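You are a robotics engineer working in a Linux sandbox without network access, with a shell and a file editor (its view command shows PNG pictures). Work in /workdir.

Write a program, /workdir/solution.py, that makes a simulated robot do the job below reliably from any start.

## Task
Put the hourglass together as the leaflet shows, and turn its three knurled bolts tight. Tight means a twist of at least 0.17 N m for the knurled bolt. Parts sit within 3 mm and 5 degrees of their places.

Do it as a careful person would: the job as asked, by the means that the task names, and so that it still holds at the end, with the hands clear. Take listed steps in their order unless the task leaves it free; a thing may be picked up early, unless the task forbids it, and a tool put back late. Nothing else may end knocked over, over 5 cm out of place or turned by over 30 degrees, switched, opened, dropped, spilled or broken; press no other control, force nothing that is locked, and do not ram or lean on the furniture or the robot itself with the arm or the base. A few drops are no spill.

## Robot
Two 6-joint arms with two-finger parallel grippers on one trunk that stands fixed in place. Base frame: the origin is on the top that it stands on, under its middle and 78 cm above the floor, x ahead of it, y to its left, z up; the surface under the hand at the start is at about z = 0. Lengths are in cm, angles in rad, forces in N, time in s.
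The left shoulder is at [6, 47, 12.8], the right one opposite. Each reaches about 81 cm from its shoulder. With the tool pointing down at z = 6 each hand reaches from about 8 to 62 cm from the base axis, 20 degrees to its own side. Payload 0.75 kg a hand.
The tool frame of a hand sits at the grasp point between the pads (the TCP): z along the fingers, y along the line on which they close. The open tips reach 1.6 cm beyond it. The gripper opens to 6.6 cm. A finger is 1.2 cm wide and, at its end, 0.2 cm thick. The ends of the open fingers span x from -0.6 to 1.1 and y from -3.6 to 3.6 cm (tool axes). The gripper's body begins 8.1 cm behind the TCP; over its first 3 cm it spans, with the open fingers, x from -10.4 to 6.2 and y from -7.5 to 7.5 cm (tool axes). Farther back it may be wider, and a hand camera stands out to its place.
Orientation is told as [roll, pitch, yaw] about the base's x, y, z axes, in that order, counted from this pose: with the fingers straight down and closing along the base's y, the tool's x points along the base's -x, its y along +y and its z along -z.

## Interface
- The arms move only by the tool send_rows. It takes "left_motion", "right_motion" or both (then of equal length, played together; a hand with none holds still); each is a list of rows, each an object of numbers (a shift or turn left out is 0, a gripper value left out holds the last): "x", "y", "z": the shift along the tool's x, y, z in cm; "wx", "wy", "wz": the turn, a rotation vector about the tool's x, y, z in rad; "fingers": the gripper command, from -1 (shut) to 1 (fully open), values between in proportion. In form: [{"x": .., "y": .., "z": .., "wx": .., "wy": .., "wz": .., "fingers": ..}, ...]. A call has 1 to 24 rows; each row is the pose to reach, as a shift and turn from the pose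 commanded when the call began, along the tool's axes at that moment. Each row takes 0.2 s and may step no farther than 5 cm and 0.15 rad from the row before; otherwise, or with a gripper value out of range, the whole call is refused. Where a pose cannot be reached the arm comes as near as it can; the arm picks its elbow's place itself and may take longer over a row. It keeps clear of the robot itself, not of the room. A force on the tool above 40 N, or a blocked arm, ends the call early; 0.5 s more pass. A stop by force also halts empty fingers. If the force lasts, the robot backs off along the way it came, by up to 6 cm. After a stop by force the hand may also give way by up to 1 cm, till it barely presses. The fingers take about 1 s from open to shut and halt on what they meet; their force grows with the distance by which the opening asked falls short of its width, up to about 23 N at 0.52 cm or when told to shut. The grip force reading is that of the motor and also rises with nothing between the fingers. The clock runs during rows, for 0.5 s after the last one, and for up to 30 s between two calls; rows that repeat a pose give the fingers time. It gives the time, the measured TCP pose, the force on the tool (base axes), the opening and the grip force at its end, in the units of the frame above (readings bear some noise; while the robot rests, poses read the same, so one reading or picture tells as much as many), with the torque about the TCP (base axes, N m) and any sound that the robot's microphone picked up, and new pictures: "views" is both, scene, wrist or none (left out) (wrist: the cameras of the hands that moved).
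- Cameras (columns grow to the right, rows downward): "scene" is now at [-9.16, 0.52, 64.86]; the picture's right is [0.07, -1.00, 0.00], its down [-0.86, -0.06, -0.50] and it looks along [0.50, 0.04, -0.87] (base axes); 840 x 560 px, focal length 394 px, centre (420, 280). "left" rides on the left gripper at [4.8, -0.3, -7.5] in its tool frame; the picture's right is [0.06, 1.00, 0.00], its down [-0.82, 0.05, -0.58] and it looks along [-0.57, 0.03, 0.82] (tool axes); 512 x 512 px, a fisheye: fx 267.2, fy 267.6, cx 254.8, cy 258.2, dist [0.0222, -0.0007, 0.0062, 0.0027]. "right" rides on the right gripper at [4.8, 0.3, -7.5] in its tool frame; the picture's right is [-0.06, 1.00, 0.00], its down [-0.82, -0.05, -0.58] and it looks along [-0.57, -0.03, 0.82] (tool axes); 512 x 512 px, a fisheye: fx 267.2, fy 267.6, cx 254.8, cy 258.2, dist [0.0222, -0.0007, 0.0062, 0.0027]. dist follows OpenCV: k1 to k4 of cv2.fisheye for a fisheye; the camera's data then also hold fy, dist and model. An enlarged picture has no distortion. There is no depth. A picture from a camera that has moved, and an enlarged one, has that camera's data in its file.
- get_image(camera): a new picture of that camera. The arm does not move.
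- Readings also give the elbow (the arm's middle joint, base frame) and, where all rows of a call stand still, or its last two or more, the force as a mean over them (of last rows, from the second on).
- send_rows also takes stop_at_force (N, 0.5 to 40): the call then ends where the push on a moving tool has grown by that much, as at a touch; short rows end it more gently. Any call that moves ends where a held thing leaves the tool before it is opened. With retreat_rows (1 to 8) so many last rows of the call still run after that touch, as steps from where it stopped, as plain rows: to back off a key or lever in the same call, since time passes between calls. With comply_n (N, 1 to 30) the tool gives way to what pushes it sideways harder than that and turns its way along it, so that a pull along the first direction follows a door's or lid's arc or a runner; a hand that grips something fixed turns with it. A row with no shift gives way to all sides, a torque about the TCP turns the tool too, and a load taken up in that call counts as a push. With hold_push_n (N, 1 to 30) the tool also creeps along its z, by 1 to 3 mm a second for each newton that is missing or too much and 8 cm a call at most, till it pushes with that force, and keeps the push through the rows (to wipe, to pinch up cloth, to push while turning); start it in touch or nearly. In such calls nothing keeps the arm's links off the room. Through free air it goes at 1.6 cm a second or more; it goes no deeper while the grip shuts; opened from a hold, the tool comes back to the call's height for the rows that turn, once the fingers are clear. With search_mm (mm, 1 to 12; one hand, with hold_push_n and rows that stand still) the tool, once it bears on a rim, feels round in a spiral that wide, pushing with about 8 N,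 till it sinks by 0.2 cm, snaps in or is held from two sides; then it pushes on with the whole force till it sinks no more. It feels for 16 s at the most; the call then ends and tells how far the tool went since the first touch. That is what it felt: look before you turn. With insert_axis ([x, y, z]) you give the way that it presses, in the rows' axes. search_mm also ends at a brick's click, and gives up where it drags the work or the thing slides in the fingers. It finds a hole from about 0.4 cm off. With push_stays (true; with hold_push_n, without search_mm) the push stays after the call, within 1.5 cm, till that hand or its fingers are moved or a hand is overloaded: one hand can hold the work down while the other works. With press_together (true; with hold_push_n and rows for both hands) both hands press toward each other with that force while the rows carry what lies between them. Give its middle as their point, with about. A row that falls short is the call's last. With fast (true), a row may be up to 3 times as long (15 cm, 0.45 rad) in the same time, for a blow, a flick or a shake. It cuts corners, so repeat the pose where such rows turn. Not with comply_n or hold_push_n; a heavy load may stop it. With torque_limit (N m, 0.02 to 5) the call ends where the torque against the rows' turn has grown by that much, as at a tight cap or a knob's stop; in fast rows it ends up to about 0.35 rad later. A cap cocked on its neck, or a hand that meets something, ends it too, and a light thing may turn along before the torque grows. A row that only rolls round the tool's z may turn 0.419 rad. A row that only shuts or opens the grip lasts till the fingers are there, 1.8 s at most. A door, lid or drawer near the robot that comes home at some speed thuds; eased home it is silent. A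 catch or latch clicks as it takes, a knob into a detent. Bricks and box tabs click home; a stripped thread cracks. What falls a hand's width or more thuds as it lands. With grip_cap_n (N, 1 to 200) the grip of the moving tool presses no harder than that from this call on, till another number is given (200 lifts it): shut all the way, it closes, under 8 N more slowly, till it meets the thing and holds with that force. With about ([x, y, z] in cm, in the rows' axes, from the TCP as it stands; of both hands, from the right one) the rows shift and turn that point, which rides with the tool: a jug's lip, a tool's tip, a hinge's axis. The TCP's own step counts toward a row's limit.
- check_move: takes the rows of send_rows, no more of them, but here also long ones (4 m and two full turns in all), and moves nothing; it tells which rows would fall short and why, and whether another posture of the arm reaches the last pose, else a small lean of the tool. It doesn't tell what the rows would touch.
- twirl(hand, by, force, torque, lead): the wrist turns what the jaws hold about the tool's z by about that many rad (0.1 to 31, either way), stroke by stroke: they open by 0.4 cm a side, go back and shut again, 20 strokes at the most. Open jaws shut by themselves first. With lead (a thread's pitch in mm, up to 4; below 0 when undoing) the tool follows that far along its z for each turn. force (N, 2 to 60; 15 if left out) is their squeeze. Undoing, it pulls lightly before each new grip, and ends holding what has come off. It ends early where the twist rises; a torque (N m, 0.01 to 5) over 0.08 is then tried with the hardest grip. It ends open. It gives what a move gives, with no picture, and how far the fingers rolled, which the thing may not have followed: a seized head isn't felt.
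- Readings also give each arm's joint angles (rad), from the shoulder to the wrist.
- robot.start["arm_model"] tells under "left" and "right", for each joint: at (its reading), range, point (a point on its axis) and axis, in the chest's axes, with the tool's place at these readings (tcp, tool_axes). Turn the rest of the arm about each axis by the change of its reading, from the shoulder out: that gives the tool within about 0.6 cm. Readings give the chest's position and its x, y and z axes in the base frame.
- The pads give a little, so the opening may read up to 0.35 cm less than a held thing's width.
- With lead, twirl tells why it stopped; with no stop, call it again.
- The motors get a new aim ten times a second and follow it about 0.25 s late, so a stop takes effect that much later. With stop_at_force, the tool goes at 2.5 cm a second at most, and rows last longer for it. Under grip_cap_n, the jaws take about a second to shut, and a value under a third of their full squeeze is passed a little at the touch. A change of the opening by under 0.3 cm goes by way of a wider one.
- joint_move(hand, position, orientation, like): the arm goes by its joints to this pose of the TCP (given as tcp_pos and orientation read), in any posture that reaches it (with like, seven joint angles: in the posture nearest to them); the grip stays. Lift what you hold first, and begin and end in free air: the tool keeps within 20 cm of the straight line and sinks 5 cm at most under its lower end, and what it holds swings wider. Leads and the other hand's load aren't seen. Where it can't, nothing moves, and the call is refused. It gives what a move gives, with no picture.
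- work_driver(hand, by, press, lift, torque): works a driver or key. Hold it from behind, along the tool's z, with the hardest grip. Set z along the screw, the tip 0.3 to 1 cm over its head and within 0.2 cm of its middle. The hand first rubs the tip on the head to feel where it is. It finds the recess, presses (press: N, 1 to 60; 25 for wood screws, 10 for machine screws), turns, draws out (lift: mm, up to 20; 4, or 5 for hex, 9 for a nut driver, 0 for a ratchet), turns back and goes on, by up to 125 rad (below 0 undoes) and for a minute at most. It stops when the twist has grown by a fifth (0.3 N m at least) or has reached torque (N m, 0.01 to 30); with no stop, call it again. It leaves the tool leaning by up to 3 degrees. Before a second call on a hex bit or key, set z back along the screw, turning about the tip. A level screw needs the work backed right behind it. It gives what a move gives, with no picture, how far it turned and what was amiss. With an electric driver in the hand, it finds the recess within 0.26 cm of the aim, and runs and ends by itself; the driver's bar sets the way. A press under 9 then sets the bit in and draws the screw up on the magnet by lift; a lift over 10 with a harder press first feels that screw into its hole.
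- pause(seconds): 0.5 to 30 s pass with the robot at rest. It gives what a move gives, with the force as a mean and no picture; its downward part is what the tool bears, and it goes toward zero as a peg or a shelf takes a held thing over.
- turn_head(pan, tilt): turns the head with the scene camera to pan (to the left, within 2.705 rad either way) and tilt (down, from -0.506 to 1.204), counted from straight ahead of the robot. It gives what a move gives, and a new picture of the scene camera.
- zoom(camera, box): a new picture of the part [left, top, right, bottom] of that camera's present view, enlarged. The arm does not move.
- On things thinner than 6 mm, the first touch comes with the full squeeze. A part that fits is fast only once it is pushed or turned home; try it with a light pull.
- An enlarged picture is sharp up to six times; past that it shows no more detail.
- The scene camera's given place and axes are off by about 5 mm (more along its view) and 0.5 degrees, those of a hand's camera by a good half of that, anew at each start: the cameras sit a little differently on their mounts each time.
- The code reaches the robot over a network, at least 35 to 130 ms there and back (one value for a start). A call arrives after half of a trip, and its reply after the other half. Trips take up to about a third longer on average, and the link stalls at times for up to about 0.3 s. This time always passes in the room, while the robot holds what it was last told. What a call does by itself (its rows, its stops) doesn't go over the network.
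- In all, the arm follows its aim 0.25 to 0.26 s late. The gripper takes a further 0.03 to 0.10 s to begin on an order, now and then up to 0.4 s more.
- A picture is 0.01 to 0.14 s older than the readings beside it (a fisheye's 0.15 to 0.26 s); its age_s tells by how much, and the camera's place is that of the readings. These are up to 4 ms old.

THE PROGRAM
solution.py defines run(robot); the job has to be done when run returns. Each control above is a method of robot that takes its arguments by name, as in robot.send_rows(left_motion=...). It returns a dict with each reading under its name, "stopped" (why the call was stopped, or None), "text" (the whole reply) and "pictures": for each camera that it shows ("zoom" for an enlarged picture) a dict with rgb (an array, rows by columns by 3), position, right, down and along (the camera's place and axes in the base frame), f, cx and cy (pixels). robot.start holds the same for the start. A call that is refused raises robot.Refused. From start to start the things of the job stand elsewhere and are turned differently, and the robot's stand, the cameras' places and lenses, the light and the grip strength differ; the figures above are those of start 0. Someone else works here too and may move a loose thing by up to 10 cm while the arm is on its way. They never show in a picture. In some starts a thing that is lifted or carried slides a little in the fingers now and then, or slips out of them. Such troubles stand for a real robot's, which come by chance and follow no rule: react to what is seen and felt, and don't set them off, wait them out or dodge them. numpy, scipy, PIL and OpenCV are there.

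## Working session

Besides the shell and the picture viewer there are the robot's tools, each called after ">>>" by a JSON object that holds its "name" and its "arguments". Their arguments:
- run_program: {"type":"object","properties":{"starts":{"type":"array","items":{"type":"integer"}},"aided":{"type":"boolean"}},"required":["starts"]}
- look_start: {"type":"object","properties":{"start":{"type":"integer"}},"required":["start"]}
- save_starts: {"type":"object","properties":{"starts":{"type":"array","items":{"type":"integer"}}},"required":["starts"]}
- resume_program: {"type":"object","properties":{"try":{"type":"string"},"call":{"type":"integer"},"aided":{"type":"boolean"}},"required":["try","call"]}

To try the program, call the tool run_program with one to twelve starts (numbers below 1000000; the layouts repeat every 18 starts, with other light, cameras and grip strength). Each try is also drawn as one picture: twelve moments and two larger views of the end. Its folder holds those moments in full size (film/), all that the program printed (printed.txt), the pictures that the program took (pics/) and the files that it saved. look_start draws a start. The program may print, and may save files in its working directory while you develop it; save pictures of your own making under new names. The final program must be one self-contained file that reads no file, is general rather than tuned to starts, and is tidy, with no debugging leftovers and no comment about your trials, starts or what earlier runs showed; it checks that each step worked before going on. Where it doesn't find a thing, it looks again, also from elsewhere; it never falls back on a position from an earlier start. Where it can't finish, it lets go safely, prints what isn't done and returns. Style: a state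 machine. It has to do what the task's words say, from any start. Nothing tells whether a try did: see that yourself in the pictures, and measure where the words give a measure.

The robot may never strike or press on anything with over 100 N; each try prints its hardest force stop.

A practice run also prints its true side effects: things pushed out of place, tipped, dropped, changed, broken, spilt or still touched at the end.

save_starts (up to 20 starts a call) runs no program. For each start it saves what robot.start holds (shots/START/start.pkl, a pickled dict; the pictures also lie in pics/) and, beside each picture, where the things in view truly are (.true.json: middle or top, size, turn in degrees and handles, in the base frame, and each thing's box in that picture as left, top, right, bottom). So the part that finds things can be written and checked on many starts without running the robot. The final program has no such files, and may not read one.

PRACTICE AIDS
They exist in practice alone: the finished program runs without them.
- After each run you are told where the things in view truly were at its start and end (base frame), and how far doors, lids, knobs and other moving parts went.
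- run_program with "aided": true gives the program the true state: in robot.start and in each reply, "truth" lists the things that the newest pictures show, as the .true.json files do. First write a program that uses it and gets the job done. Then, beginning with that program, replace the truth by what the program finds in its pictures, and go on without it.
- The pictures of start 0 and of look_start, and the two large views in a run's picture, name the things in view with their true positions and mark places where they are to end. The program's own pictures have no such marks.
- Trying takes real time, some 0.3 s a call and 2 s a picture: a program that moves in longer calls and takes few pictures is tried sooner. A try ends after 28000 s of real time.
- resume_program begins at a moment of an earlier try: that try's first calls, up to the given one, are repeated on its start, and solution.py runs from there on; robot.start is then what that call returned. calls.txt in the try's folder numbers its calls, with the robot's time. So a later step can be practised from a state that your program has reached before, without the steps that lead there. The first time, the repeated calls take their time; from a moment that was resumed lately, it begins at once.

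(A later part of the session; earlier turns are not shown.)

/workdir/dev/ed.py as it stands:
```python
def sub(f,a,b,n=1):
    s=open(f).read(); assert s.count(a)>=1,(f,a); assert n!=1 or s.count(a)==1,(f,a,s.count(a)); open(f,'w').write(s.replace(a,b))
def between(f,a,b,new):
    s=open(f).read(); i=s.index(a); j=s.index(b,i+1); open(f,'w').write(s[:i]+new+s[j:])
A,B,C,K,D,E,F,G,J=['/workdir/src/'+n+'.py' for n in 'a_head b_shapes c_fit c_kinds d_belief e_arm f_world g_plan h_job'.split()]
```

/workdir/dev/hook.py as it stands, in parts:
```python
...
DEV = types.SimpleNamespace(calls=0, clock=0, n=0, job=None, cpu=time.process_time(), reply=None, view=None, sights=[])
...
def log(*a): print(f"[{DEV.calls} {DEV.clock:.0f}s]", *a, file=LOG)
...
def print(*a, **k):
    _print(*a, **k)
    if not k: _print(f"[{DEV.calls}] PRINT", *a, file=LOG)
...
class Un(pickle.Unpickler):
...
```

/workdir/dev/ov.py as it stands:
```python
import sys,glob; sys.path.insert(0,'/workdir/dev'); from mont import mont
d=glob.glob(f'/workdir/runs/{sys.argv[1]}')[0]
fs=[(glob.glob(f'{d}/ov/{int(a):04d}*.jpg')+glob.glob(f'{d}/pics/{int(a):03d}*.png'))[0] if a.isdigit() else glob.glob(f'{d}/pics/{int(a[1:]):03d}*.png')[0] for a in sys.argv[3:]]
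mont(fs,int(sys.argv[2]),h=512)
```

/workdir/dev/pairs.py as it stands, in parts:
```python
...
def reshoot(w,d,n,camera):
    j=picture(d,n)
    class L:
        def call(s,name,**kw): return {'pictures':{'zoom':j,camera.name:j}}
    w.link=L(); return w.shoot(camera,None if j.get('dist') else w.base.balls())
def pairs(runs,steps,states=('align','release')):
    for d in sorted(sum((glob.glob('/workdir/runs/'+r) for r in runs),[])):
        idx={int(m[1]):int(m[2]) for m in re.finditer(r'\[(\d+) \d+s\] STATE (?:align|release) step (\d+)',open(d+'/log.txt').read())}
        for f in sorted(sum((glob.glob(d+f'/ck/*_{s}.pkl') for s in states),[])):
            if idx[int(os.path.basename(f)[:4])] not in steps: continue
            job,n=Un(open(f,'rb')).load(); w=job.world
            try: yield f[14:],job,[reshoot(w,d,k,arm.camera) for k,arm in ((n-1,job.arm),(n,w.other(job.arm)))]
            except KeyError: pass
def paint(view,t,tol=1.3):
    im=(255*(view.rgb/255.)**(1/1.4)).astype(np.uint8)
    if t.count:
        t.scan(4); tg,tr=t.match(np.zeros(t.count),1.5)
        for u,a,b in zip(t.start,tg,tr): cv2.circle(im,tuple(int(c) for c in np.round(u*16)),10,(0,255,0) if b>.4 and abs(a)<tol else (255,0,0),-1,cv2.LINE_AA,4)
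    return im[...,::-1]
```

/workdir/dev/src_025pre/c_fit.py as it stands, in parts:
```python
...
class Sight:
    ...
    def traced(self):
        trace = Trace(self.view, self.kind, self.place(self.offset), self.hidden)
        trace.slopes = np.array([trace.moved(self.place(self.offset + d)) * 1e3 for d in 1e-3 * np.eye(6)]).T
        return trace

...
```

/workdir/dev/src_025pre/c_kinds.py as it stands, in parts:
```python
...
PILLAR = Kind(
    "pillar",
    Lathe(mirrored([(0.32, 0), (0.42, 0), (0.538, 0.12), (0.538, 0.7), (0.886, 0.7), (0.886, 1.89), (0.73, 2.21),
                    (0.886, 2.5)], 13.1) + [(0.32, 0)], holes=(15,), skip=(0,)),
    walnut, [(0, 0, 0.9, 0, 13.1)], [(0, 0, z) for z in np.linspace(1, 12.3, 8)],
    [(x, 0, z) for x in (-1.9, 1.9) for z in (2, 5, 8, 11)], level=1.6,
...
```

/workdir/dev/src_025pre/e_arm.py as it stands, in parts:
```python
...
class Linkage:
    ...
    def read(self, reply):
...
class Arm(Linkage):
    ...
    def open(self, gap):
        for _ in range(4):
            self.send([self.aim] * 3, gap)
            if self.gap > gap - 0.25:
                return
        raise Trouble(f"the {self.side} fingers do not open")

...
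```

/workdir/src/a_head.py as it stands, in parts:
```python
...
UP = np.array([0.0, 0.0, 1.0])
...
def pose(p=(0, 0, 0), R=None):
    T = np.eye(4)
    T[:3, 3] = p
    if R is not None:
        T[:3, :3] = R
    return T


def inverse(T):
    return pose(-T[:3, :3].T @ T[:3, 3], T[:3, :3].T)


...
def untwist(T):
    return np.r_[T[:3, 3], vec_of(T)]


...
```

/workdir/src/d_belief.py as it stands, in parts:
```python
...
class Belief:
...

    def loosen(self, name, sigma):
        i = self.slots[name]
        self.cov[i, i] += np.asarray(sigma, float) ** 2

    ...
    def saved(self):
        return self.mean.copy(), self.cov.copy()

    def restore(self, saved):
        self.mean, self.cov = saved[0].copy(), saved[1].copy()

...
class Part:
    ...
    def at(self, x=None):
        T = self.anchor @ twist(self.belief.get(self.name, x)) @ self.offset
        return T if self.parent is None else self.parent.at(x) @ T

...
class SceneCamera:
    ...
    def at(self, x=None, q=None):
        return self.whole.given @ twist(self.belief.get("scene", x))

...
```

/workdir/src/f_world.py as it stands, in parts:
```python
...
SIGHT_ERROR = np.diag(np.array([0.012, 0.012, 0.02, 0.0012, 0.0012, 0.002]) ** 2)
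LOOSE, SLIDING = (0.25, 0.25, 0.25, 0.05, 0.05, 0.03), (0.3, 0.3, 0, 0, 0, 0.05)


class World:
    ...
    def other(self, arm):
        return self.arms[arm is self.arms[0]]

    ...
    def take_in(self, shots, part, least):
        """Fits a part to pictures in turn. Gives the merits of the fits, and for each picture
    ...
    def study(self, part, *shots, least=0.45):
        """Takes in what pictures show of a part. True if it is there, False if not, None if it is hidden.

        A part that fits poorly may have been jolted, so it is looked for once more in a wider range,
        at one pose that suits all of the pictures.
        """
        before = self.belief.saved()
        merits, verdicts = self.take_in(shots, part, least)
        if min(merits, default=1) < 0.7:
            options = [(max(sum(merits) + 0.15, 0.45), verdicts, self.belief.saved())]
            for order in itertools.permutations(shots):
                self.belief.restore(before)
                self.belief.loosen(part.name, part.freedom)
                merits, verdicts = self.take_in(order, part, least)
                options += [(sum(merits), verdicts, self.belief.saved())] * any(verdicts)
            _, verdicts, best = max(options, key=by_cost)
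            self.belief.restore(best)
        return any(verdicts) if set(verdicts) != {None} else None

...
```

View /workdir/runs/026_start22/film.png

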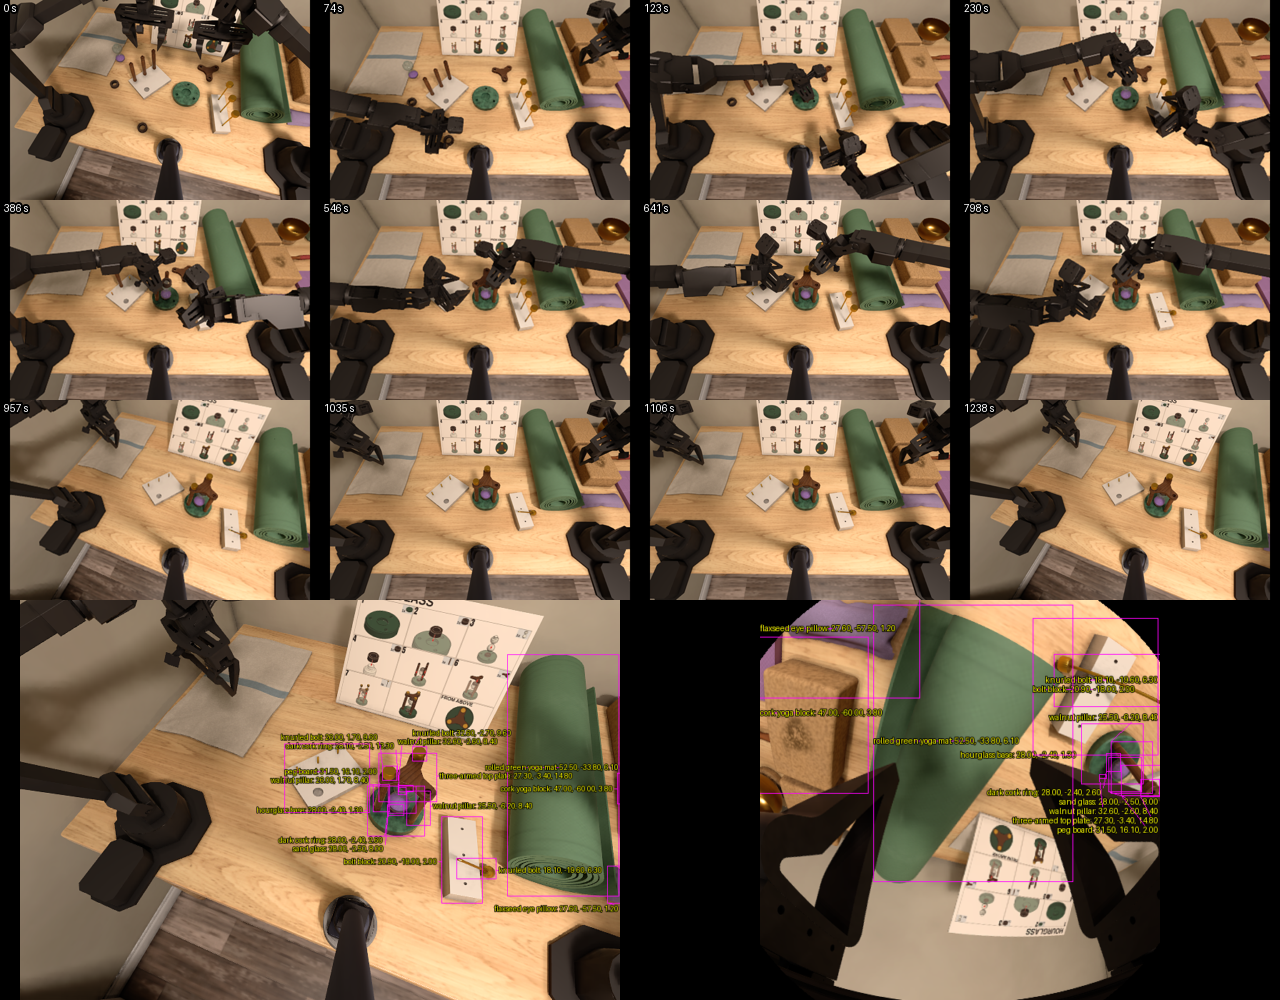

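```bash
cd /workdir; awk -F'[][ ]' '$2>=296 && $2<=360' runs/026_start3/log.txt | cut -c1-175 | grep -v "see . base" | head -120
```

```text
[296 441s]   grasp left pillar 3 tool z [ 0.33 -0.34 -0.88] q [ 0.73  0.09  1.87  0.08  0.66 -0.11]
[296 441s] STATE approach step 4 cpu 46 left pillar 3
[297 456s]   move l n=13 tip [39.79 15.39 17.18] err [-0.09 -0.18 -0.01] dq [ 5.  2. -2. -2.  1.  2.] F [-1.1  1.1 -2.2] gap 3.37 0.0
[298 456s]   see l pillar 3: True n 197 sup 0.67 sur 0.4 dbt 1.7 sw -0.3 off [ 0.02 -0.03  0.03] [-0.001 -0.001 -0.   ] (l0.67 | l0.66)
[299 458s]   move l n=2 tip [39.89 15.63 15.57] err [0.01 0.09 0.13] dq [-3. -3. -0.  4.  3. -2.] F [-1.6  1.1 -0.4] gap 3.37 0.0
[300 458s]   see l pillar 3: True n 195 sup 0.65 sur 0.3 dbt 1.2 sw -0.3 off [0.01 0.01 0.01] [ 0. -0.  0.] (l0.65 | l0.64)
[301 461s]   move l n=5 tip [39.8  15.27 11.47] err [-0.09 -0.26 -0.07] dq [ 6.  6. -6. -1.  3.  6.] F [ 0.8 -0.1  0.2] gap 3.37 0.2
[302 462s]   inch l want [0.08 0.27 0.06] got [ 0.12  0.18 -0.01] daim [  0. -23.   0. -16.   9.  10.] dq [  1.  -0.   0. -18.   1.   9.] F 0.2
[303 462s]   see l pillar 3: True n 195 sup 0.76 sur 0.2 dbt 1.8 sw -0.4 off [0.   0.   0.01] [-0. -0.  0.] 
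[303 462s] STATE grip step 4 cpu 47 left pillar 3
[304 464s]   shut l -> 1.67 f 25.7 shift [ 0.03  0.06 -0.04]
[305 467s]   move l n=7 tip [40.04 15.62 15.27] err [ 0.09  0.11 -0.05] dq [-0.  0.  2. -9. -2.  4.] F [-0.2  1.  -2.1] gap 1.66 26.0
[305 467s] STATE carry step 4 cpu 47 left pillar 3
[306 467s]   see l pillar 3: True n 155 sup 0.54 sur 1.0 dbt 3.9 sw -0.2 off [ 0.08 -0.11  0.02] [-0.012 -0.018 -0.   ] (l0.54 | l0.59)
[308 473s]   move l n=19 tip [27.08 -2.42 14.45] err [0.13 0.07 0.18] dq [-4.  0. -7.  5. 10. -6.] F [-0.6  1.7 -0.8] gap 1.66 25.5
[310 482s]   move r n=34 tip [18.62 -8.81  7.37] err [ 0.11  0.1  -0.21] dq [-4.  9. -8.  8. -2. -2.] F [ 1.1 -0.1  1.2] gap 6.56 0.1
[312 482s]   see r pillar 3: True n 64 sup 0.70 sur 1.4 dbt 11.2 sw -0.1 off [ 0.17 -0.05  0.32] [-0.013 -0.03  -0.   ] JOLT (l0.67 r0.13 | l0.70 r0.54 | r0.70 l0.59)
[312 482s]   see l pillar 3: True n 97 sup 0.59 sur 0.2 dbt 10.8 sw 0.0 off [-0.02 -0.02  0.  ] [ 0.002 -0.001 -0.   ] 
[312 482s]   MISS [ 0.599 -0.237  3.223] lean [-0.029  0.017]  True
[312 482s] STATE align step 4 cpu 48 left pillar 3
[313 485s]   move l n=3 tip [27.18 -2.42 14.09] err [0.29 0.02 1.04] dq [ -3. -20.   4.  -7. -10.  -0.] F [-0.2  0.6  8.2] gap 1.66 25.9
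[316 486s]   see l pillar 3: True n 98 sup 0.57 sur 1.1 dbt 1.7 sw 0.2 off [0.02 0.02 0.  ] [ 0.003 -0.004 -0.   ] (l0.57 r0.70 | l0.57 r0.73 | r0.73 l0.58)
[316 486s]   see r pillar 3: True n 67 sup 0.70 sur 2.4 dbt 1.2 sw -0.0 off [-0.05  0.05  0.03] [0.003 0.003 0.002] 
[316 486s]   MISS [ 0.461 -0.069  2.97 ] lean [-0.012  0.015]  True
[317 489s]   move l n=3 tip [27.18 -2.63 14.07] err [ 0.28 -0.16  1.05] dq [ -3. -14.  -6.  -4.  -5.  -1.] F [ 1.5 -0.3 10.7] gap 1.66 26.2
[320 490s]   see r pillar 3: True n 66 sup 0.70 sur 0.6 dbt 11.1 sw -0.2 off [-0.02  0.07 -0.  ] [ 0.022  0.016 -0.   ] JOLT (l0.61 r0.15 | l0.56 r0.61 | r0.70 l0.61)
[320 490s]   see l pillar 3: True n 97 sup 0.61 sur 0.4 dbt 11.8 sw 0.0 off [ 0.01 -0.    0.  ] [ 0.009 -0.009 -0.   ] 
[320 490s]   MISS [ 0.413 -0.14   3.109] lean [-0.005 -0.008]  True
[321 494s]   move l n=3 tip [27.13 -2.66 14.05] err [ 0.24 -0.21  1.03] dq [ -1. -14.  -4.  -7. -10.   6.] F [ 0.1 -0.4  5.7] gap 1.66 25.6
[324 494s]   see r pillar 3: True n 67 sup 0.72 sur 0.5 dbt 11.3 sw -0.1 off [-0.04  0.07  0.02] [ 0.017  0.015 -0.   ] JOLT (l0.57 r0.42 | l0.53 r0.70 | r0.72 l0.60)
[324 494s]   see l pillar 3: True n 95 sup 0.60 sur 0.2 dbt 10.4 sw 0.1 off [-0.01 -0.01 -0.  ] [0.    0.001 0.   ] 
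[324 494s]   MISS [ 0.201 -0.212  2.95 ] lean [0.006 0.004]  True
[324 494s] STATE centre step 4 cpu 51 left pillar 3
[325 497s]   inch l want [-0.19  0.21 -0.4 ] got [-0.08 -0.14 -0.08] daim [ 0. 20.  0.  5.  6. -3.] dq [ 0.  1.  2.  4. -7.  0.] F 1.7 off 0.370 h 2.17
[326 498s]   inch l want [-0.11  0.35 -0.4 ] got [ 0.06  0.03 -0.05] daim [0. 6. 0. 0. 8. 0.] dq [ 1.  1.  0. -4. -0.  0.] F 10.4 off 0.359 h 2.13
[326 498s] STATE peck step 4 cpu 51 left pillar 3
[328 501s]   move l n=2 tip [27.06 -2.65 14.58] err [-0.02  0.05 -0.26] dq [-0.  1.  7.  0. -6.  5.] F [-1.5 -0.6 -1.7] gap 1.66 25.9
[330 501s]   see l pillar 3: True n 94 sup 0.61 sur 1.1 dbt 1.7 sw 0.1 off [-0.02 -0.01 -0.  ] [-0.003  0.004  0.   ] (l0.61 r0.69 | l0.74 r0.56 | r0.69 l0.63)
[330 501s]   see r pillar 3: True n 64 sup 0.69 sur 0.2 dbt 1.3 sw -0.1 off [-0.01  0.01  0.  ] [-0. -0. -0.] 
[330 501s]   MISS [ 0.09  -0.295  3.4  ] lean [0.014 0.009]  True
[330 501s] STATE centre step 4 cpu 52 left pillar 3
[331 504s]   inch l want [-0.08  0.29 -0.4 ] got [0.05 0.17 0.05] daim [ 0. 29.  0.  0.  6.  0.] dq [ 1.  3. -8. -5. 15.  3.] F -1.2 off 0.177 h 2.75
[332 505s]   inch l want [-0.12  0.13 -0.4 ] got [-0.12 -0.02 -0.36] daim [0. 7. 0. 2. 2. 0.] dq [ 1.  7. -1.  4.  0. -4.] F -0.8 off 0.143 h 2.39
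[333 506s]   inch l want [-0.01  0.14 -0.4 ] got [ 0.04  0.01 -0.1 ] daim [ 0.  7.  0. -3.  2.  0.] dq [-2.  2.  0.  4. -2. -9.] F 1.1 off 0.142 h 2.29
[334 508s]   inch l want [-0.05  0.14 -0.4 ] got [-0.08  0.16 -0.28] daim [0. 7. 0. 0. 2. 0.] dq [0. 4. 0. 1. 5. 0.] F -0.1 off 0.046 h 2.01
[335 509s]   inch l want [ 0.03 -0.03 -0.4 ] got [ 0.11 -0.09 -0.55] daim [ 0.  8.  0. -1. -7.  0.] dq [-0. 14. -5. -2. -2. -1.] F 0.6 off 0.099 h 1.46
[336 510s]   inch l want [-0.08  0.07 -0.4 ] got [ 0.04 -0.07 -0.  ] daim [0. 7. 0. 3. 0. 0.] dq [ 0.  1. -1. -1. -2.  0.] F 3.5 off 0.178 h 1.46
[337 512s]   inch l want [-0.12  0.13 -0.4 ] got [ 0.   -0.02  0.01] daim [0. 7. 0. 2. 4. 0.] dq [-0.  1. -1.  2.  0. -1.] F 7.1 off 0.199 h 1.47
[337 512s] STATE peck step 4 cpu 52 left pillar 3
[339 515s]   move l n=2 tip [27.18 -2.93 14.43] err [-0.04 -0.11  0.11] dq [ 0.  0. -4.  4.  0. -2.] F [ 0.4  1.4 -1.4] gap 1.66 26.2
[341 515s]   see l pillar 3: True n 95 sup 0.57 sur 0.5 dbt 1.6 sw 0.3 off [-0. -0.  0.] [-0.001  0.002 -0.   ] (l0.57 r0.72 | l0.66 r0.71 | r0.69 l0.65)
[341 515s]   see r pillar 3: True n 65 sup 0.72 sur 2.0 dbt 1.3 sw -0.0 off [-0.04  0.04  0.01] [ 0.003  0.003 -0.001] 
[341 515s]   MISS [ 0.056 -0.232  3.215] lean [ 0.029 -0.022]  True
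[341 515s] STATE centre step 4 cpu 53 left pillar 3
[342 517s]   inch l want [-0.04  0.23 -0.4 ] got [0.08 0.07 0.01] daim [ 0. 30.  0. -3.  4.  0.] dq [-0.  1. -3. -3.  5. -2.] F -0.3 off 0.196 h 2.52
[343 518s]   inch l want [-0.12  0.16 -0.4 ] got [-0.18  0.08 -0.45] daim [0. 7. 0. 4. 3. 0.] dq [ 1.  8. -1.  4.  4.  1.] F 0.0 off 0.100 h 2.07
[344 520s]   inch l want [ 0.06  0.08 -0.4 ] got [ 0.15 -0.03 -0.28] daim [ 0.  8.  0. -4. -5.  0.] dq [-1.  5.  1. -3. -6. -1.] F 0.7 off 0.137 h 1.80
[345 521s]   inch l want [-0.09  0.11 -0.4 ] got [-0.05  0.06 -0.3 ] daim [0. 7. 0. 3. 3. 0.] dq [-0.  6. -1.  2.  2. -2.] F 2.4 off 0.064 h 1.49
[346 522s]   inch l want [-0.04  0.05 -0.4 ] got [ 0.03 -0.05  0.  ] daim [ 0.  7.  0.  0. -2.  0.] dq [ 0.  0.  0. -1. -2.  1.] F 4.9 off 0.124 h 1.49
[346 522s] STATE peck step 4 cpu 53 left pillar 3
[348 525s]   move l n=2 tip [27.2  -2.92 14.31] err [-0.03  0.01  0.06] dq [ 0. -1. -1.  2.  3. -3.] F [-0.1 -2.3  0.1] gap 1.66 25.6
[350 525s]   see l pillar 3: True n 97 sup 0.65 sur 0.6 dbt 1.7 sw 0.1 off [-0.01 -0.01  0.  ] [-0.001  0.002  0.001] (l0.65 r0.69 | l0.77 r0.58 | r0.69 l0.70)
[350 525s]   see r pillar 3: True n 65 sup 0.69 sur 0.4 dbt 1.3 sw -0.1 off [ 0.   -0.   -0.02] [0. 0. 0.] 
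[350 525s]   MISS [-0.002 -0.093  3.174] lean [ 0.038 -0.042]  True
[350 525s] STATE align step 4 cpu 55 left pillar 3
[351 529s]   move l n=7 tip [26.95 -2.59 13.36] err [ 0.05 -0.13  0.38] dq [ 1. -5. -2. -5. -4.  2.] F [ 0.7 -1.1  4.3] gap 1.66 25.6
[352 531s]   inch l want [-0.13  0.2  -0.38] got [-0.05  0.09 -0.01] daim [ 0. 29.  0.  5.  8.  0.] dq [-1.  0. -1.  4.  4. -5.] F 5.1 off 0.139 h 1.46
[355 532s]   see l pillar 3: True n 97 sup 0.64 sur 0.4 dbt 1.6 sw 0.3 off [-0.   -0.01  0.  ] [-0.001  0.001  0.   ] (l0.64 r0.70 | l0.64 r0.60 | r0.77 l0.66)
[355 532s]   see r pillar 3: True n 76 sup 0.70 sur 2.4 dbt 1.2 sw -0.0 off [-0.04  0.03 -0.01] [ 0.004  0.004 -0.001] 
[355 532s]   MISS [ 0.047 -0.071  2.26 ] lean [0.005 0.002]  True
[355 532s] STATE centre step 4 cpu 55 left pillar 3
[356 534s]   inch l want [-0.04  0.07 -0.4 ] got [-0.   -0.08 -0.09] daim [ 0. 21.  0.  0.  0.  0.] dq [-0.  4. -3.  2. -0. -1.] F 0.9 off 0.156 h 1.47
[357 536s]   inch l want [-0.04  0.15 -0.4 ] got [ 0.01 -0.03  0.  ] daim [0. 7. 0. 0. 3. 0.] dq [ 0.  1. -2.  0.  1. -0.] F 4.4 off 0.185 h 1.47
[358 537s]   inch l want [-0.05  0.18 -0.4 ] got [ 0.07 -0.03 -0.01] daim [0. 7. 0. 0. 3. 0.] dq [ 0. -0.  1. -3. -4. -1.] F 8.8 off 0.238 h 1.46
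[358 537s] STATE peck step 4 cpu 56 left pillar 3
[360 540s]   move l n=2 tip [27.02 -2.59 13.91] err [ 0.01  0.06 -0.24] dq [-1.  2.  5.  1. -4.  3.] F [-0.8  0.6 -2.2] gap 1.66 25.8
```

```bash
cd /workdir; awk -F'[][ ]' '$2>=262 && $2<=296' runs/026_start3/log.txt | grep -E "part |pillar 2|STATE" | cut -c1-175 | head -50; ls runs/026_start3/ov | awk -F_ '$1>=309 && $1<=317'; python3 dev/ov.py 026_start3 2 311 312
```

```text
[262 368s] FAULT drop pillar 2 [30.   6.  13.4]
[264] PRINT setback at the pillar 2: dropped on purpose
[264 372s] STATE recover step 4 cpu 33 left pillar 2
[266 378s] STATE find_base step 4 cpu 33 left pillar 2
[268 378s] STATE tour step 4 cpu 33 left pillar 2
[295 441s] STATE survey step 4 cpu 34 left pillar 2
[295 441s]   see l pillar 2: True n 194 sup 0.89 sur 0.9 dbt 11.5 sw -0.0 off [ 0.1   0.51 -0.09] [ 0.008 -0.003  0.   ] 
[295 441s]   see l pillar 2: True n 165 sup 0.75 sur 2.2 dbt 1.3 sw -0.0 off [ 0.03 -0.05  0.18] [-0.003  0.    -0.004] 
[295 441s]   see l pillar 2: True n 195 sup 0.72 sur 0.7 dbt 0.3 sw -0.5 off [-0.02  0.   -0.  ] [ 0.     0.002 -0.002] 
[295 441s]   see l pillar 2: True n 200 sup 0.71 sur 1.1 dbt 0.3 sw -0.3 off [-0.01 -0.02  0.01] [-0.001  0.002 -0.004] 
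[295 441s]   see r pillar 2: True n 97 sup 0.88 sur 0.6 dbt 0.2 sw -0.3 off [-0.   -0.01 -0.02] [-0.001  0.001 -0.002] 
[295 441s]   part base 1 [29.6 -6.1  1.2]
[295 441s]   part top plate 1 [45.1 -3.9  0.5]
[295 441s]   part pillar 1 [34.2 -5.5  8.4]
[295 441s]   part pillar 2 [30.1  5.9  8.2]
[295 441s]   part pillar 3 [39.8 15.6  8.2]
[295 441s]   part knurled bolt 1 [ 28.8 -25.    8.4]
[295 441s]   part knurled bolt 2 [ 40.5 -22.4   8.5]
[295 441s]   part knurled bolt 3 [ 34.7 -23.7   8.5]
[295 441s]   part sand glass 1 [29.6 -6.1  8. ]
[295 441s]   part cork ring 1 [29.6 -6.1  2.6]
[295 441s]   part cork ring 2 [29.6 -6.1 13.3]
[295 441s] STATE choose step 4 cpu 45 left pillar 2
[296 441s] STATE approach step 4 cpu 46 left pillar 3
0311_left.jpg
0312_right.jpg
0315_left.jpg
0316_right.jpg
```

View /tmp/a.png

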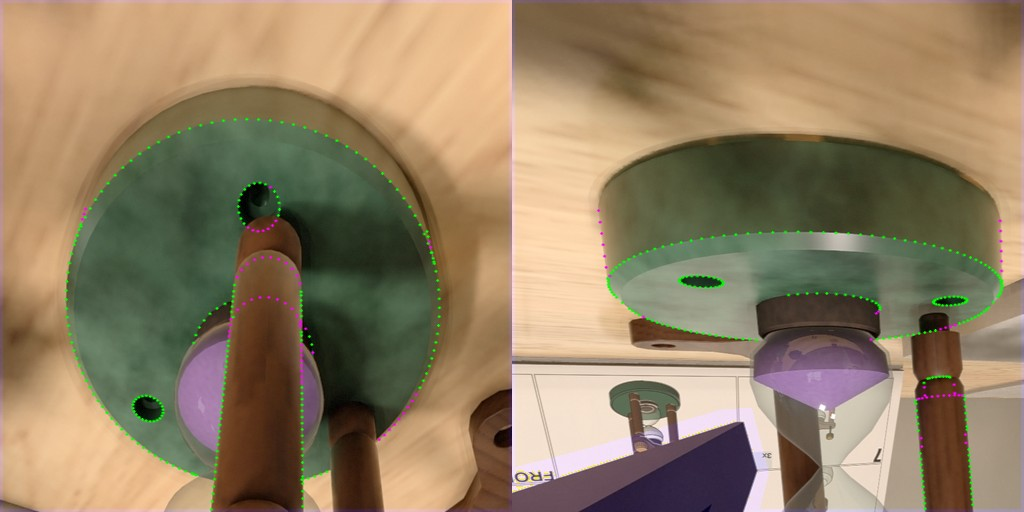

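```bash
cd /workdir; python3 dev/ov.py 026_start3 2 303 306; grep -E "see l pillar|see r pillar" runs/026_*/log.txt | wc -l; for f in runs/026_*/log.txt runs/024_*/log.txt; do grep -A1 "STATE carry step [345]" $f | grep -o "sup [0-9.]*" | tr '\n' ' '; echo $f; done
```

```text
4969
sup 0.73 sup 0.61 sup 0.78 sup 0.74 runs/026_start1/log.txt
sup 0.82 sup 0.74 sup 0.73 runs/026_start12/log.txt
sup 0.77 sup 0.75 sup 0.70 sup 0.66 runs/026_start13/log.txt
sup 0.86 sup 0.82 sup 0.72 runs/026_start18/log.txt
sup 0.70 sup 0.64 sup 0.69 runs/026_start22/log.txt
sup 0.84 sup 0.69 sup 0.72 sup 0.87 sup 0.95 runs/026_start23/log.txt
sup 0.81 sup 0.50 sup 0.54 sup 0.58 sup 0.49 sup 0.65 sup 0.69 sup 0.81 sup 0.81 sup 0.95 runs/026_start3/log.txt
sup 0.82 sup 0.86 sup 0.67 sup 0.90 sup 0.89 runs/026_start35/log.txt
sup 0.69 sup 0.66 sup 0.80 runs/026_start4/log.txt
sup 0.80 sup 0.75 sup 0.61 runs/026_start6/log.txt
sup 0.81 sup 0.72 sup 0.71 runs/026_start8/log.txt
sup 0.80 sup 0.75 sup 0.59 runs/026_start9/log.txt
sup 0.78 sup 0.77 sup 0.59 runs/024_start18/log.txt
sup 0.78 sup 0.75 sup 0.73 runs/024_start20/log.txt
sup 0.65 sup 0.70 sup 0.78 sup 0.75 runs/024_start22/log.txt
sup 0.78 sup 0.69 sup 0.59 runs/024_start23/log.txt
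sup 0.82 sup 0.72 sup 0.61 runs/024_start25/log.txt
sup 0.77 sup 0.71 sup 0.60 runs/024_start28/log.txt
sup 0.80 sup 0.64 sup 0.60 runs/024_start29/log.txt
sup 0.80 sup 0.77 sup 0.65 runs/024_start31/log.txt
sup 0.82 sup 0.71 sup 0.56 runs/024_start32/log.txt
sup 0.62 sup 0.77 sup 0.61 runs/024_start33/log.txt
sup 0.76 sup 0.74 sup 0.70 runs/024_start34/log.txt
sup 0.83 sup 0.77 sup 0.64 sup 0.56 runs/024_start35/log.txt
```

View /tmp/a.png

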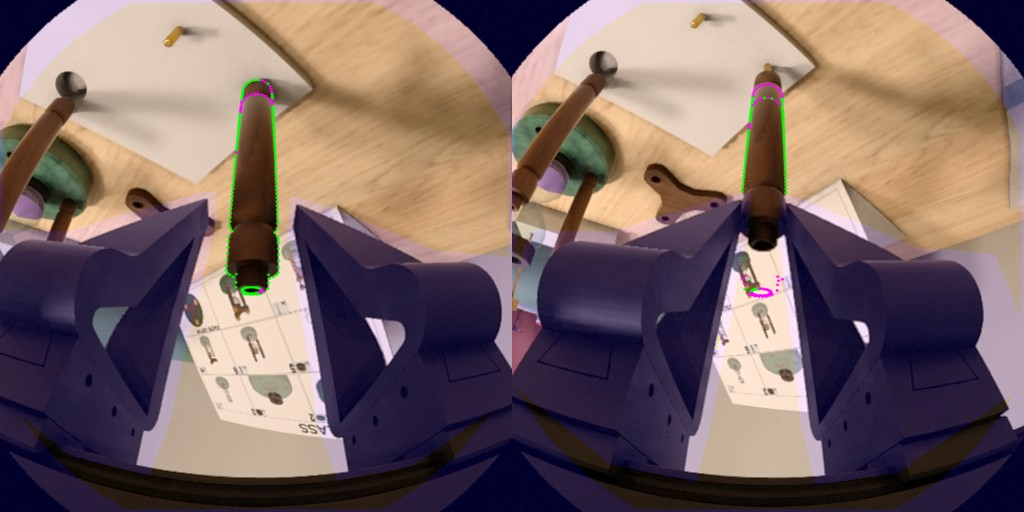

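```bash
cd /workdir; export OMP_NUM_THREADS=1; cat > dev/t_slide.py <<'E'
"""the look after lift-off, with the belief shifted along the pillar's axis as if it had slid"""
exec(open('/workdir/dev/pairs.py').read())
SZ=float(sys.argv[1]); res=[]
for d in sorted(sum((glob.glob('/workdir/runs/'+r) for r in sys.argv[2:]),[])):
    idx={int(m[1]):int(m[2]) for m in re.finditer(r'\[(\d+) \d+s\] STATE carry step (\d+)',open(d+'/log.txt').read())}
    for f in sorted(glob.glob(d+'/ck/*_carry.pkl')):
        if idx[int(os.path.basename(f)[:4])] not in (3,4,5): continue
        out=[]
        for slid in (0,.7,1.4,2.1,2.8):
            job,n=Un(open(f,'rb')).load(); w=job.world; p=job.part
            try: shot=reshoot(w,d,n+1,job.arm.camera)
            except KeyError: break
            T=p.at(); p.anchor=p.anchor@pose(UP*slid); p.freedom=np.array([.25,.25,SZ,.05,.05,.03])
            v=w.study(p,shot); out.append((inverse(T)@p.at())[2,3] if v else np.nan)
        else: print(f[14:40],np.round(out,2),' '.join('%.2f'%t[0] for t in DEV.trials)); res.append(out)
res=np.array(res); print('ok',(np.abs(res-res[:,:1])<0.35).mean(0), 'first off',np.percentile(np.abs(res[:,0]),[50,90,100]))
E
python3 dev/t_slide.py 1.3 '026_start3' '026_start2*' '026_start1*'
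```

```text
026_start1/ck/0155_carry.p [-0.04  0.73  1.43  2.08  2.81] 0.53 0.53
026_start1/ck/0197_carry.p [ 0. nan nan nan nan] 0.40 0.38
026_start1/ck/0246_carry.p [ 0.02  0.67  1.29  2.05 -0.31] 0.39 0.55
026_start1/ck/0288_carry.p [0.03 0.56 1.45 2.07 2.8 ] 0.50 0.50
026_start12/ck/0236_carry. [0.03 0.69 1.4  1.99 2.79] 0.52 0.52
026_start12/ck/0290_carry. [0.02 0.67  nan  nan  nan] 0.38 0.53
026_start12/ck/0337_carry. [0.19  nan  nan  nan 2.82] 0.47 0.38
026_start13/ck/0171_carry. [0.02 0.71 1.34 2.05 2.77] 0.49 0.62
026_start13/ck/0231_carry. [0.02 0.63 1.28 2.03 2.8 ] 0.53 0.57
026_start13/ck/0275_carry. [0.06 0.71  nan  nan 2.78] 0.47 0.48
026_start13/ck/0320_carry. [0.02 0.64 1.37  nan 2.81] 0.55 0.60
026_start18/ck/0172_carry. [-0.01  0.69  1.41  2.14  2.81] 0.52 0.65
026_start18/ck/0237_carry. [0.01 0.68 1.35 2.04 2.82] 0.52 0.51
026_start18/ck/0278_carry. [0.01 0.66 1.3   nan 2.79] 0.49 0.46
026_start22/ck/0169_carry. [0.02 0.62 1.44 2.12 2.79] 0.53 0.55
026_start22/ck/0236_carry. [-0.    0.72   nan   nan   nan] 0.35 0.35
026_start22/ck/0278_carry. [-0.02  0.75  1.4   2.08  2.8 ] 0.50 0.51
026_start23/ck/0171_carry. [-0.01  0.67  1.45  0.01  2.78] 0.59 0.57
026_start23/ck/0214_carry. [0.03 0.67  nan  nan  nan] 0.43 0.45
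026_start23/ck/0262_carry. [0.03  nan  nan  nan  nan] 0.44 0.48
026_start23/ck/0306_carry. [0.03 0.66 1.44 2.08  nan] 0.45 0.53
026_start23/ck/0326_carry. [-0.   -1.23 -0.6  -1.24 -1.24] 0.44 0.78
026_start3/ck/0207_carry.p [0.01 0.75 1.39 2.08  nan] 0.41 0.51
026_start3/ck/0259_carry.p [-0.02  0.64  1.5    nan   nan] 0.40 0.48
026_start3/ck/0305_carry.p [0.02 0.63 1.45 2.03  nan] 0.37 0.42
026_start3/ck/0542_carry.p [-0.    0.69 -3.14 -3.13 -2.73] 0.49 0.68
026_start3/ck/0617_carry.p [-3.91 -3.9   1.38 -3.59 -3.58] 0.42 0.67
026_start3/ck/0746_carry.p [ 0. nan nan nan nan] 0.38 0.41
026_start3/ck/0787_carry.p [ 0.04  0.69  1.36 -1.76 -1.76] 0.44 0.93
026_start3/ck/0837_carry.p [0.03 0.6  1.48 2.06 2.79] 0.49 0.61
026_start3/ck/0858_carry.p [ 0.   -0.34 -0.34  0.25 -0.71] 0.48 0.83
026_start3/ck/0926_carry.p [ 0.01 -2.36 -2.13 -2.36 -2.13] 0.44 0.81
ok [1.    0.062 0.031 0.094 0.062] first off [0.018 0.042 3.909]
```

```bash
cd /workdir; export OMP_NUM_THREADS=1; cat > /tmp/e.py <<'E'
exec(open('/workdir/dev/ed.py').read())
sub(F,'''        A part that fits poorly may have been jolted, so it is looked for once more in a wider range,
        at one pose that suits all of the pictures.
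''','''        A part that fits poorly may have been jolted, and a held pillar may have slid far along its axis.
        So it is looked for once more in a wider range, at one pose that suits all of the pictures.
''')
sub(F,'''            for order in itertools.permutations(shots):
                self.belief.restore(before)
                self.belief.loosen(part.name, part.freedom)
                merits, verdicts = self.take_in(order, part, least)
                options += [(sum(merits), verdicts, self.belief.saved())] * any(verdicts)
''','''            slides = SLIDES if part.kind is PILLAR and part.parent in self.arms else ()
            for order, slide in [(order, 0) for order in itertools.permutations(shots)] + [(shots, s) for s in slides]:
                self.belief.restore(before)
                self.belief.loosen(part.name, part.freedom, slide * UP)
                merits, verdicts = self.take_in(order, part, least)
                options += [(sum(merits) - 0.05 * bool(slide), verdicts, self.belief.saved())] * any(verdicts)
''')
sub(F,'''(0.3, 0.3, 0, 0, 0, 0.05)
''','''(0.3, 0.3, 0, 0, 0, 0.05)
SLIDES = (0.7, -0.7, -1.4, -2.1, -2.8)
''')
sub(D,'''    def loosen(self, name, sigma):
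        i = self.slots[name]
''','''    def loosen(self, name, sigma, shift=(0, 0, 0)):
        i = self.slots[name]
        self.mean[i[:3]] += shift
''')
E
python3 /tmp/e.py; sed -i 's/p.freedom=np.array(\[.25,.25,SZ,.05,.05,.03\])/pass/' dev/t_slide.py; time python3 dev/t_slide.py 1.3 '026_start3' '026_start2*' '026_start1*'
```

```text
026_start1/ck/0155_carry.p [-0.04  0.73 -0.04 -0.04 -0.04] 0.53 0.52 0.46 0.48 0.50 0.55 0.73
026_start1/ck/0197_carry.p [0.   0.02 0.02 0.02 0.02] 0.40 0.39 0.34 0.38 0.38 0.39 0.62
026_start1/ck/0246_carry.p [0.02 0.67 0.04 0.04 0.04] 0.39 0.41 0.38 0.44 0.54 0.58 0.77
026_start1/ck/0288_carry.p [0.03 0.07 0.07 0.07 0.07] 0.50 0.51 0.47 0.47 0.45 0.55 0.74
026_start12/ck/0236_carry. [0.03 0.05 0.05 0.05 0.05] 0.52 0.52 0.46 0.52 0.52 0.55 0.83
026_start12/ck/0290_carry. [0.02 0.06 0.06 0.06 0.06] 0.38 0.42 0.37 0.41 0.47 0.52 0.72
026_start12/ck/0337_carry. [0.18 0.18 0.18 0.18 0.18] 0.47 0.46 0.46 0.38 0.41 0.46 0.73
026_start13/ck/0171_carry. [0.02 0.03 0.03 2.05 0.03] 0.49 0.53 0.44 0.61 0.48 0.64 0.78
026_start13/ck/0231_carry. [0.02 0.04 0.04 2.03 0.04] 0.53 0.54 0.48 0.62 0.52 0.55 0.76
026_start13/ck/0275_carry. [0.06 0.07 0.07 0.07 0.07] 0.47 0.48 0.40 0.42 0.44 0.49 0.71
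026_start13/ck/0320_carry. [0.02 0.64 1.37 0.04 2.81] 0.55 0.57 0.46 0.46 0.54 0.52 0.67
026_start18/ck/0172_carry. [-0.01 -0.01 -0.01  2.14 -0.01] 0.52 0.57 0.45 0.71 0.54 0.59 0.86
026_start18/ck/0237_carry. [0.01 0.02 0.02 0.02 0.02] 0.52 0.52 0.46 0.45 0.51 0.54 0.82
026_start18/ck/0278_carry. [0.01 0.02 0.02 0.02 0.02] 0.49 0.47 0.46 0.44 0.48 0.51 0.73
026_start22/ck/0169_carry. [0.02 0.62 0.03 2.12 2.79] 0.53 0.55 0.47 0.45 0.49 0.57 0.70
026_start22/ck/0236_carry. [-0.    0.72  0.01  0.01  0.01] 0.35 0.36 0.43 0.38 0.40 0.49 0.63
026_start22/ck/0278_carry. [-0.02  0.75 -0.01  2.08  2.8 ] 0.50 0.50 0.47 0.55 0.47 0.56 0.69
026_start23/ck/0171_carry. [-0.01  0.01  0.01  0.01  0.01] 0.59 0.58 0.45 0.68 0.58 0.59 0.83
026_start23/ck/0214_carry. [0.03 0.07 0.07 0.07 0.07] 0.43 0.46 0.48 0.42 0.45 0.53 0.71
026_start23/ck/0262_carry. [0.03 0.05 0.05 0.05 0.05] 0.44 0.48 0.42 0.37 0.40 0.44 0.73
026_start23/ck/0306_carry. [0.03 0.03 0.03 0.03 0.03] 0.45 0.45 0.39 0.51 0.58 0.61 0.87
026_start23/ck/0326_carry. [-0.   -0.   -0.01 -0.01 -0.01] 0.44 0.48 0.44 0.60 0.63 0.90 0.95
026_start3/ck/0207_carry.p [0.01 0.02 0.02 0.02 0.02] 0.41 0.42 0.44 0.50 0.50 0.66 0.80
026_start3/ck/0259_carry.p [-0.02  0.64  1.5    nan   nan] 0.40 0.52 0.47 0.45 0.49 0.53 0.50
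026_start3/ck/0305_carry.p [ 0.02  0.63  1.45  2.03 -0.15] 0.37 0.39 0.46 0.44 0.47 0.50 0.59
026_start3/ck/0542_carry.p [-1.64 -1.64 -1.64 -0.8   2.78] 0.49 0.54 0.45 0.52 0.53 0.56 0.59
026_start3/ck/0617_carry.p [-2.59 -2.53  1.38  2.08   nan] 0.42 0.44 0.37 0.50 0.59 0.60 0.50
026_start3/ck/0746_carry.p [0.   0.01 0.01 0.01 0.01] 0.38 0.42 0.38 0.43 0.44 0.42 0.66
026_start3/ck/0787_carry.p [-1.75 -1.77 -1.75 -0.59 -0.58] 0.44 0.46 0.41 0.53 0.54 0.60 0.74
026_start3/ck/0837_carry.p [ 0.03  0.6   1.48 -0.41 -0.4 ] 0.49 0.49 0.42 0.63 0.69 0.83 0.83
026_start3/ck/0858_carry.p [0.   0.26 0.26 0.26 0.26] 0.48 0.50 0.42 0.63 0.62 0.93 0.81
026_start3/ck/0926_carry.p [0.01 0.05 0.03 0.03 0.03] 0.44 0.43 0.38 0.55 0.56 0.94 0.95
ok [1.    0.719 0.844 0.656 0.75 ] first off [0.02  0.163 2.588]
real	2m56.985s
user	2m20.326s
sys	0m0.878s
```

```bash
cd /workdir; export OMP_NUM_THREADS=1; cat > /tmp/t.py <<'E'
exec(open('/workdir/dev/pairs.py').read())
d='/workdir/runs/026_start3'
job,n=Un(open(d+'/ck/0305_carry.pkl','rb')).load(); w=job.world; p=job.part
shot=reshoot(w,d,n+1,job.arm.camera); T=p.at()
v=w.study(p,shot); ims=[]
for t in DEV.trials:
    s=t[1][0][2]; w.belief.mean=t[2]; print('%.2f'%t[0],s.trace.count,untwist(inverse(T)@p.at()).round(2),'%.2f %.1f'%(s.support,s.surprise))
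    im=paint(shot.view,s.traced())[40:320,200:310]; ims.append(cv2.resize(im,None,fx=2,fy=2))
cv2.imwrite('/tmp/a.png',np.hstack(ims))
job,n=Un(open(d+'/ck/0312_align.pkl','rb')).load(); w=job.world; p=job.part
shots=[reshoot(w,d,n-1,job.arm.camera),reshoot(w,d,n,w.other(job.arm).camera)]; T=p.at()
v=w.study(p,*shots)
for t in DEV.trials:
    w.belief.mean=t[2]; print('%.2f'%t[0],[(s.trace.count,round(s.support,2)) for _,_,s in t[1]],untwist(inverse(T)@p.at()).round(2))
E
python3 /tmp/t.py
```

```text
0.54 155 [ 0.2  -0.18  0.02 -0.01 -0.02 -0.  ] 0.54 1.0
0.58 157 [ 0.46 -0.42 -0.16 -0.03 -0.04  0.  ] 0.59 1.2
0.50 150 [ 0.09 -0.08  0.75 -0.   -0.01  0.  ] 0.50 0.4
0.52 164 [-0.3   0.29 -0.66  0.03  0.03 -0.  ] 0.52 0.7
0.58 167 [-0.06  0.06 -1.35  0.01  0.    0.  ] 0.58 0.3
0.56 176 [ 0.23 -0.21 -2.15 -0.01 -0.02  0.  ] 0.56 0.6
0.57 181 [-0.2   0.2  -2.81  0.02  0.01 -0.  ] 0.57 0.5
1.29 [(97, 0.59), (64, 0.7)] [-0.  0.  0.  0.  0. -0.]
1.32 [(97, 0.72), (67, 0.61)] [ 0.   -0.   -0.36  0.    0.    0.  ]
1.31 [(64, 0.72), (97, 0.59)] [ 0.   -0.    0.01  0.   -0.   -0.  ]
1.07 [(88, 0.62), (56, 0.48)] [-0.    0.    0.71  0.    0.    0.  ]
1.23 [(103, 0.59), (70, 0.64)] [ 0.   -0.   -0.63 -0.   -0.    0.  ]
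1.80 [(113, 0.83), (86, 1.0)] [ 0.   -0.   -2.14  0.    0.   -0.  ]
1.82 [(117, 0.82), (86, 1.0)] [ 0.   -0.   -2.16 -0.   -0.   -0.  ]
1.34 [(129, 0.69), (81, 0.65)] [-0.02  0.01 -2.91  0.    0.   -0.  ]
```

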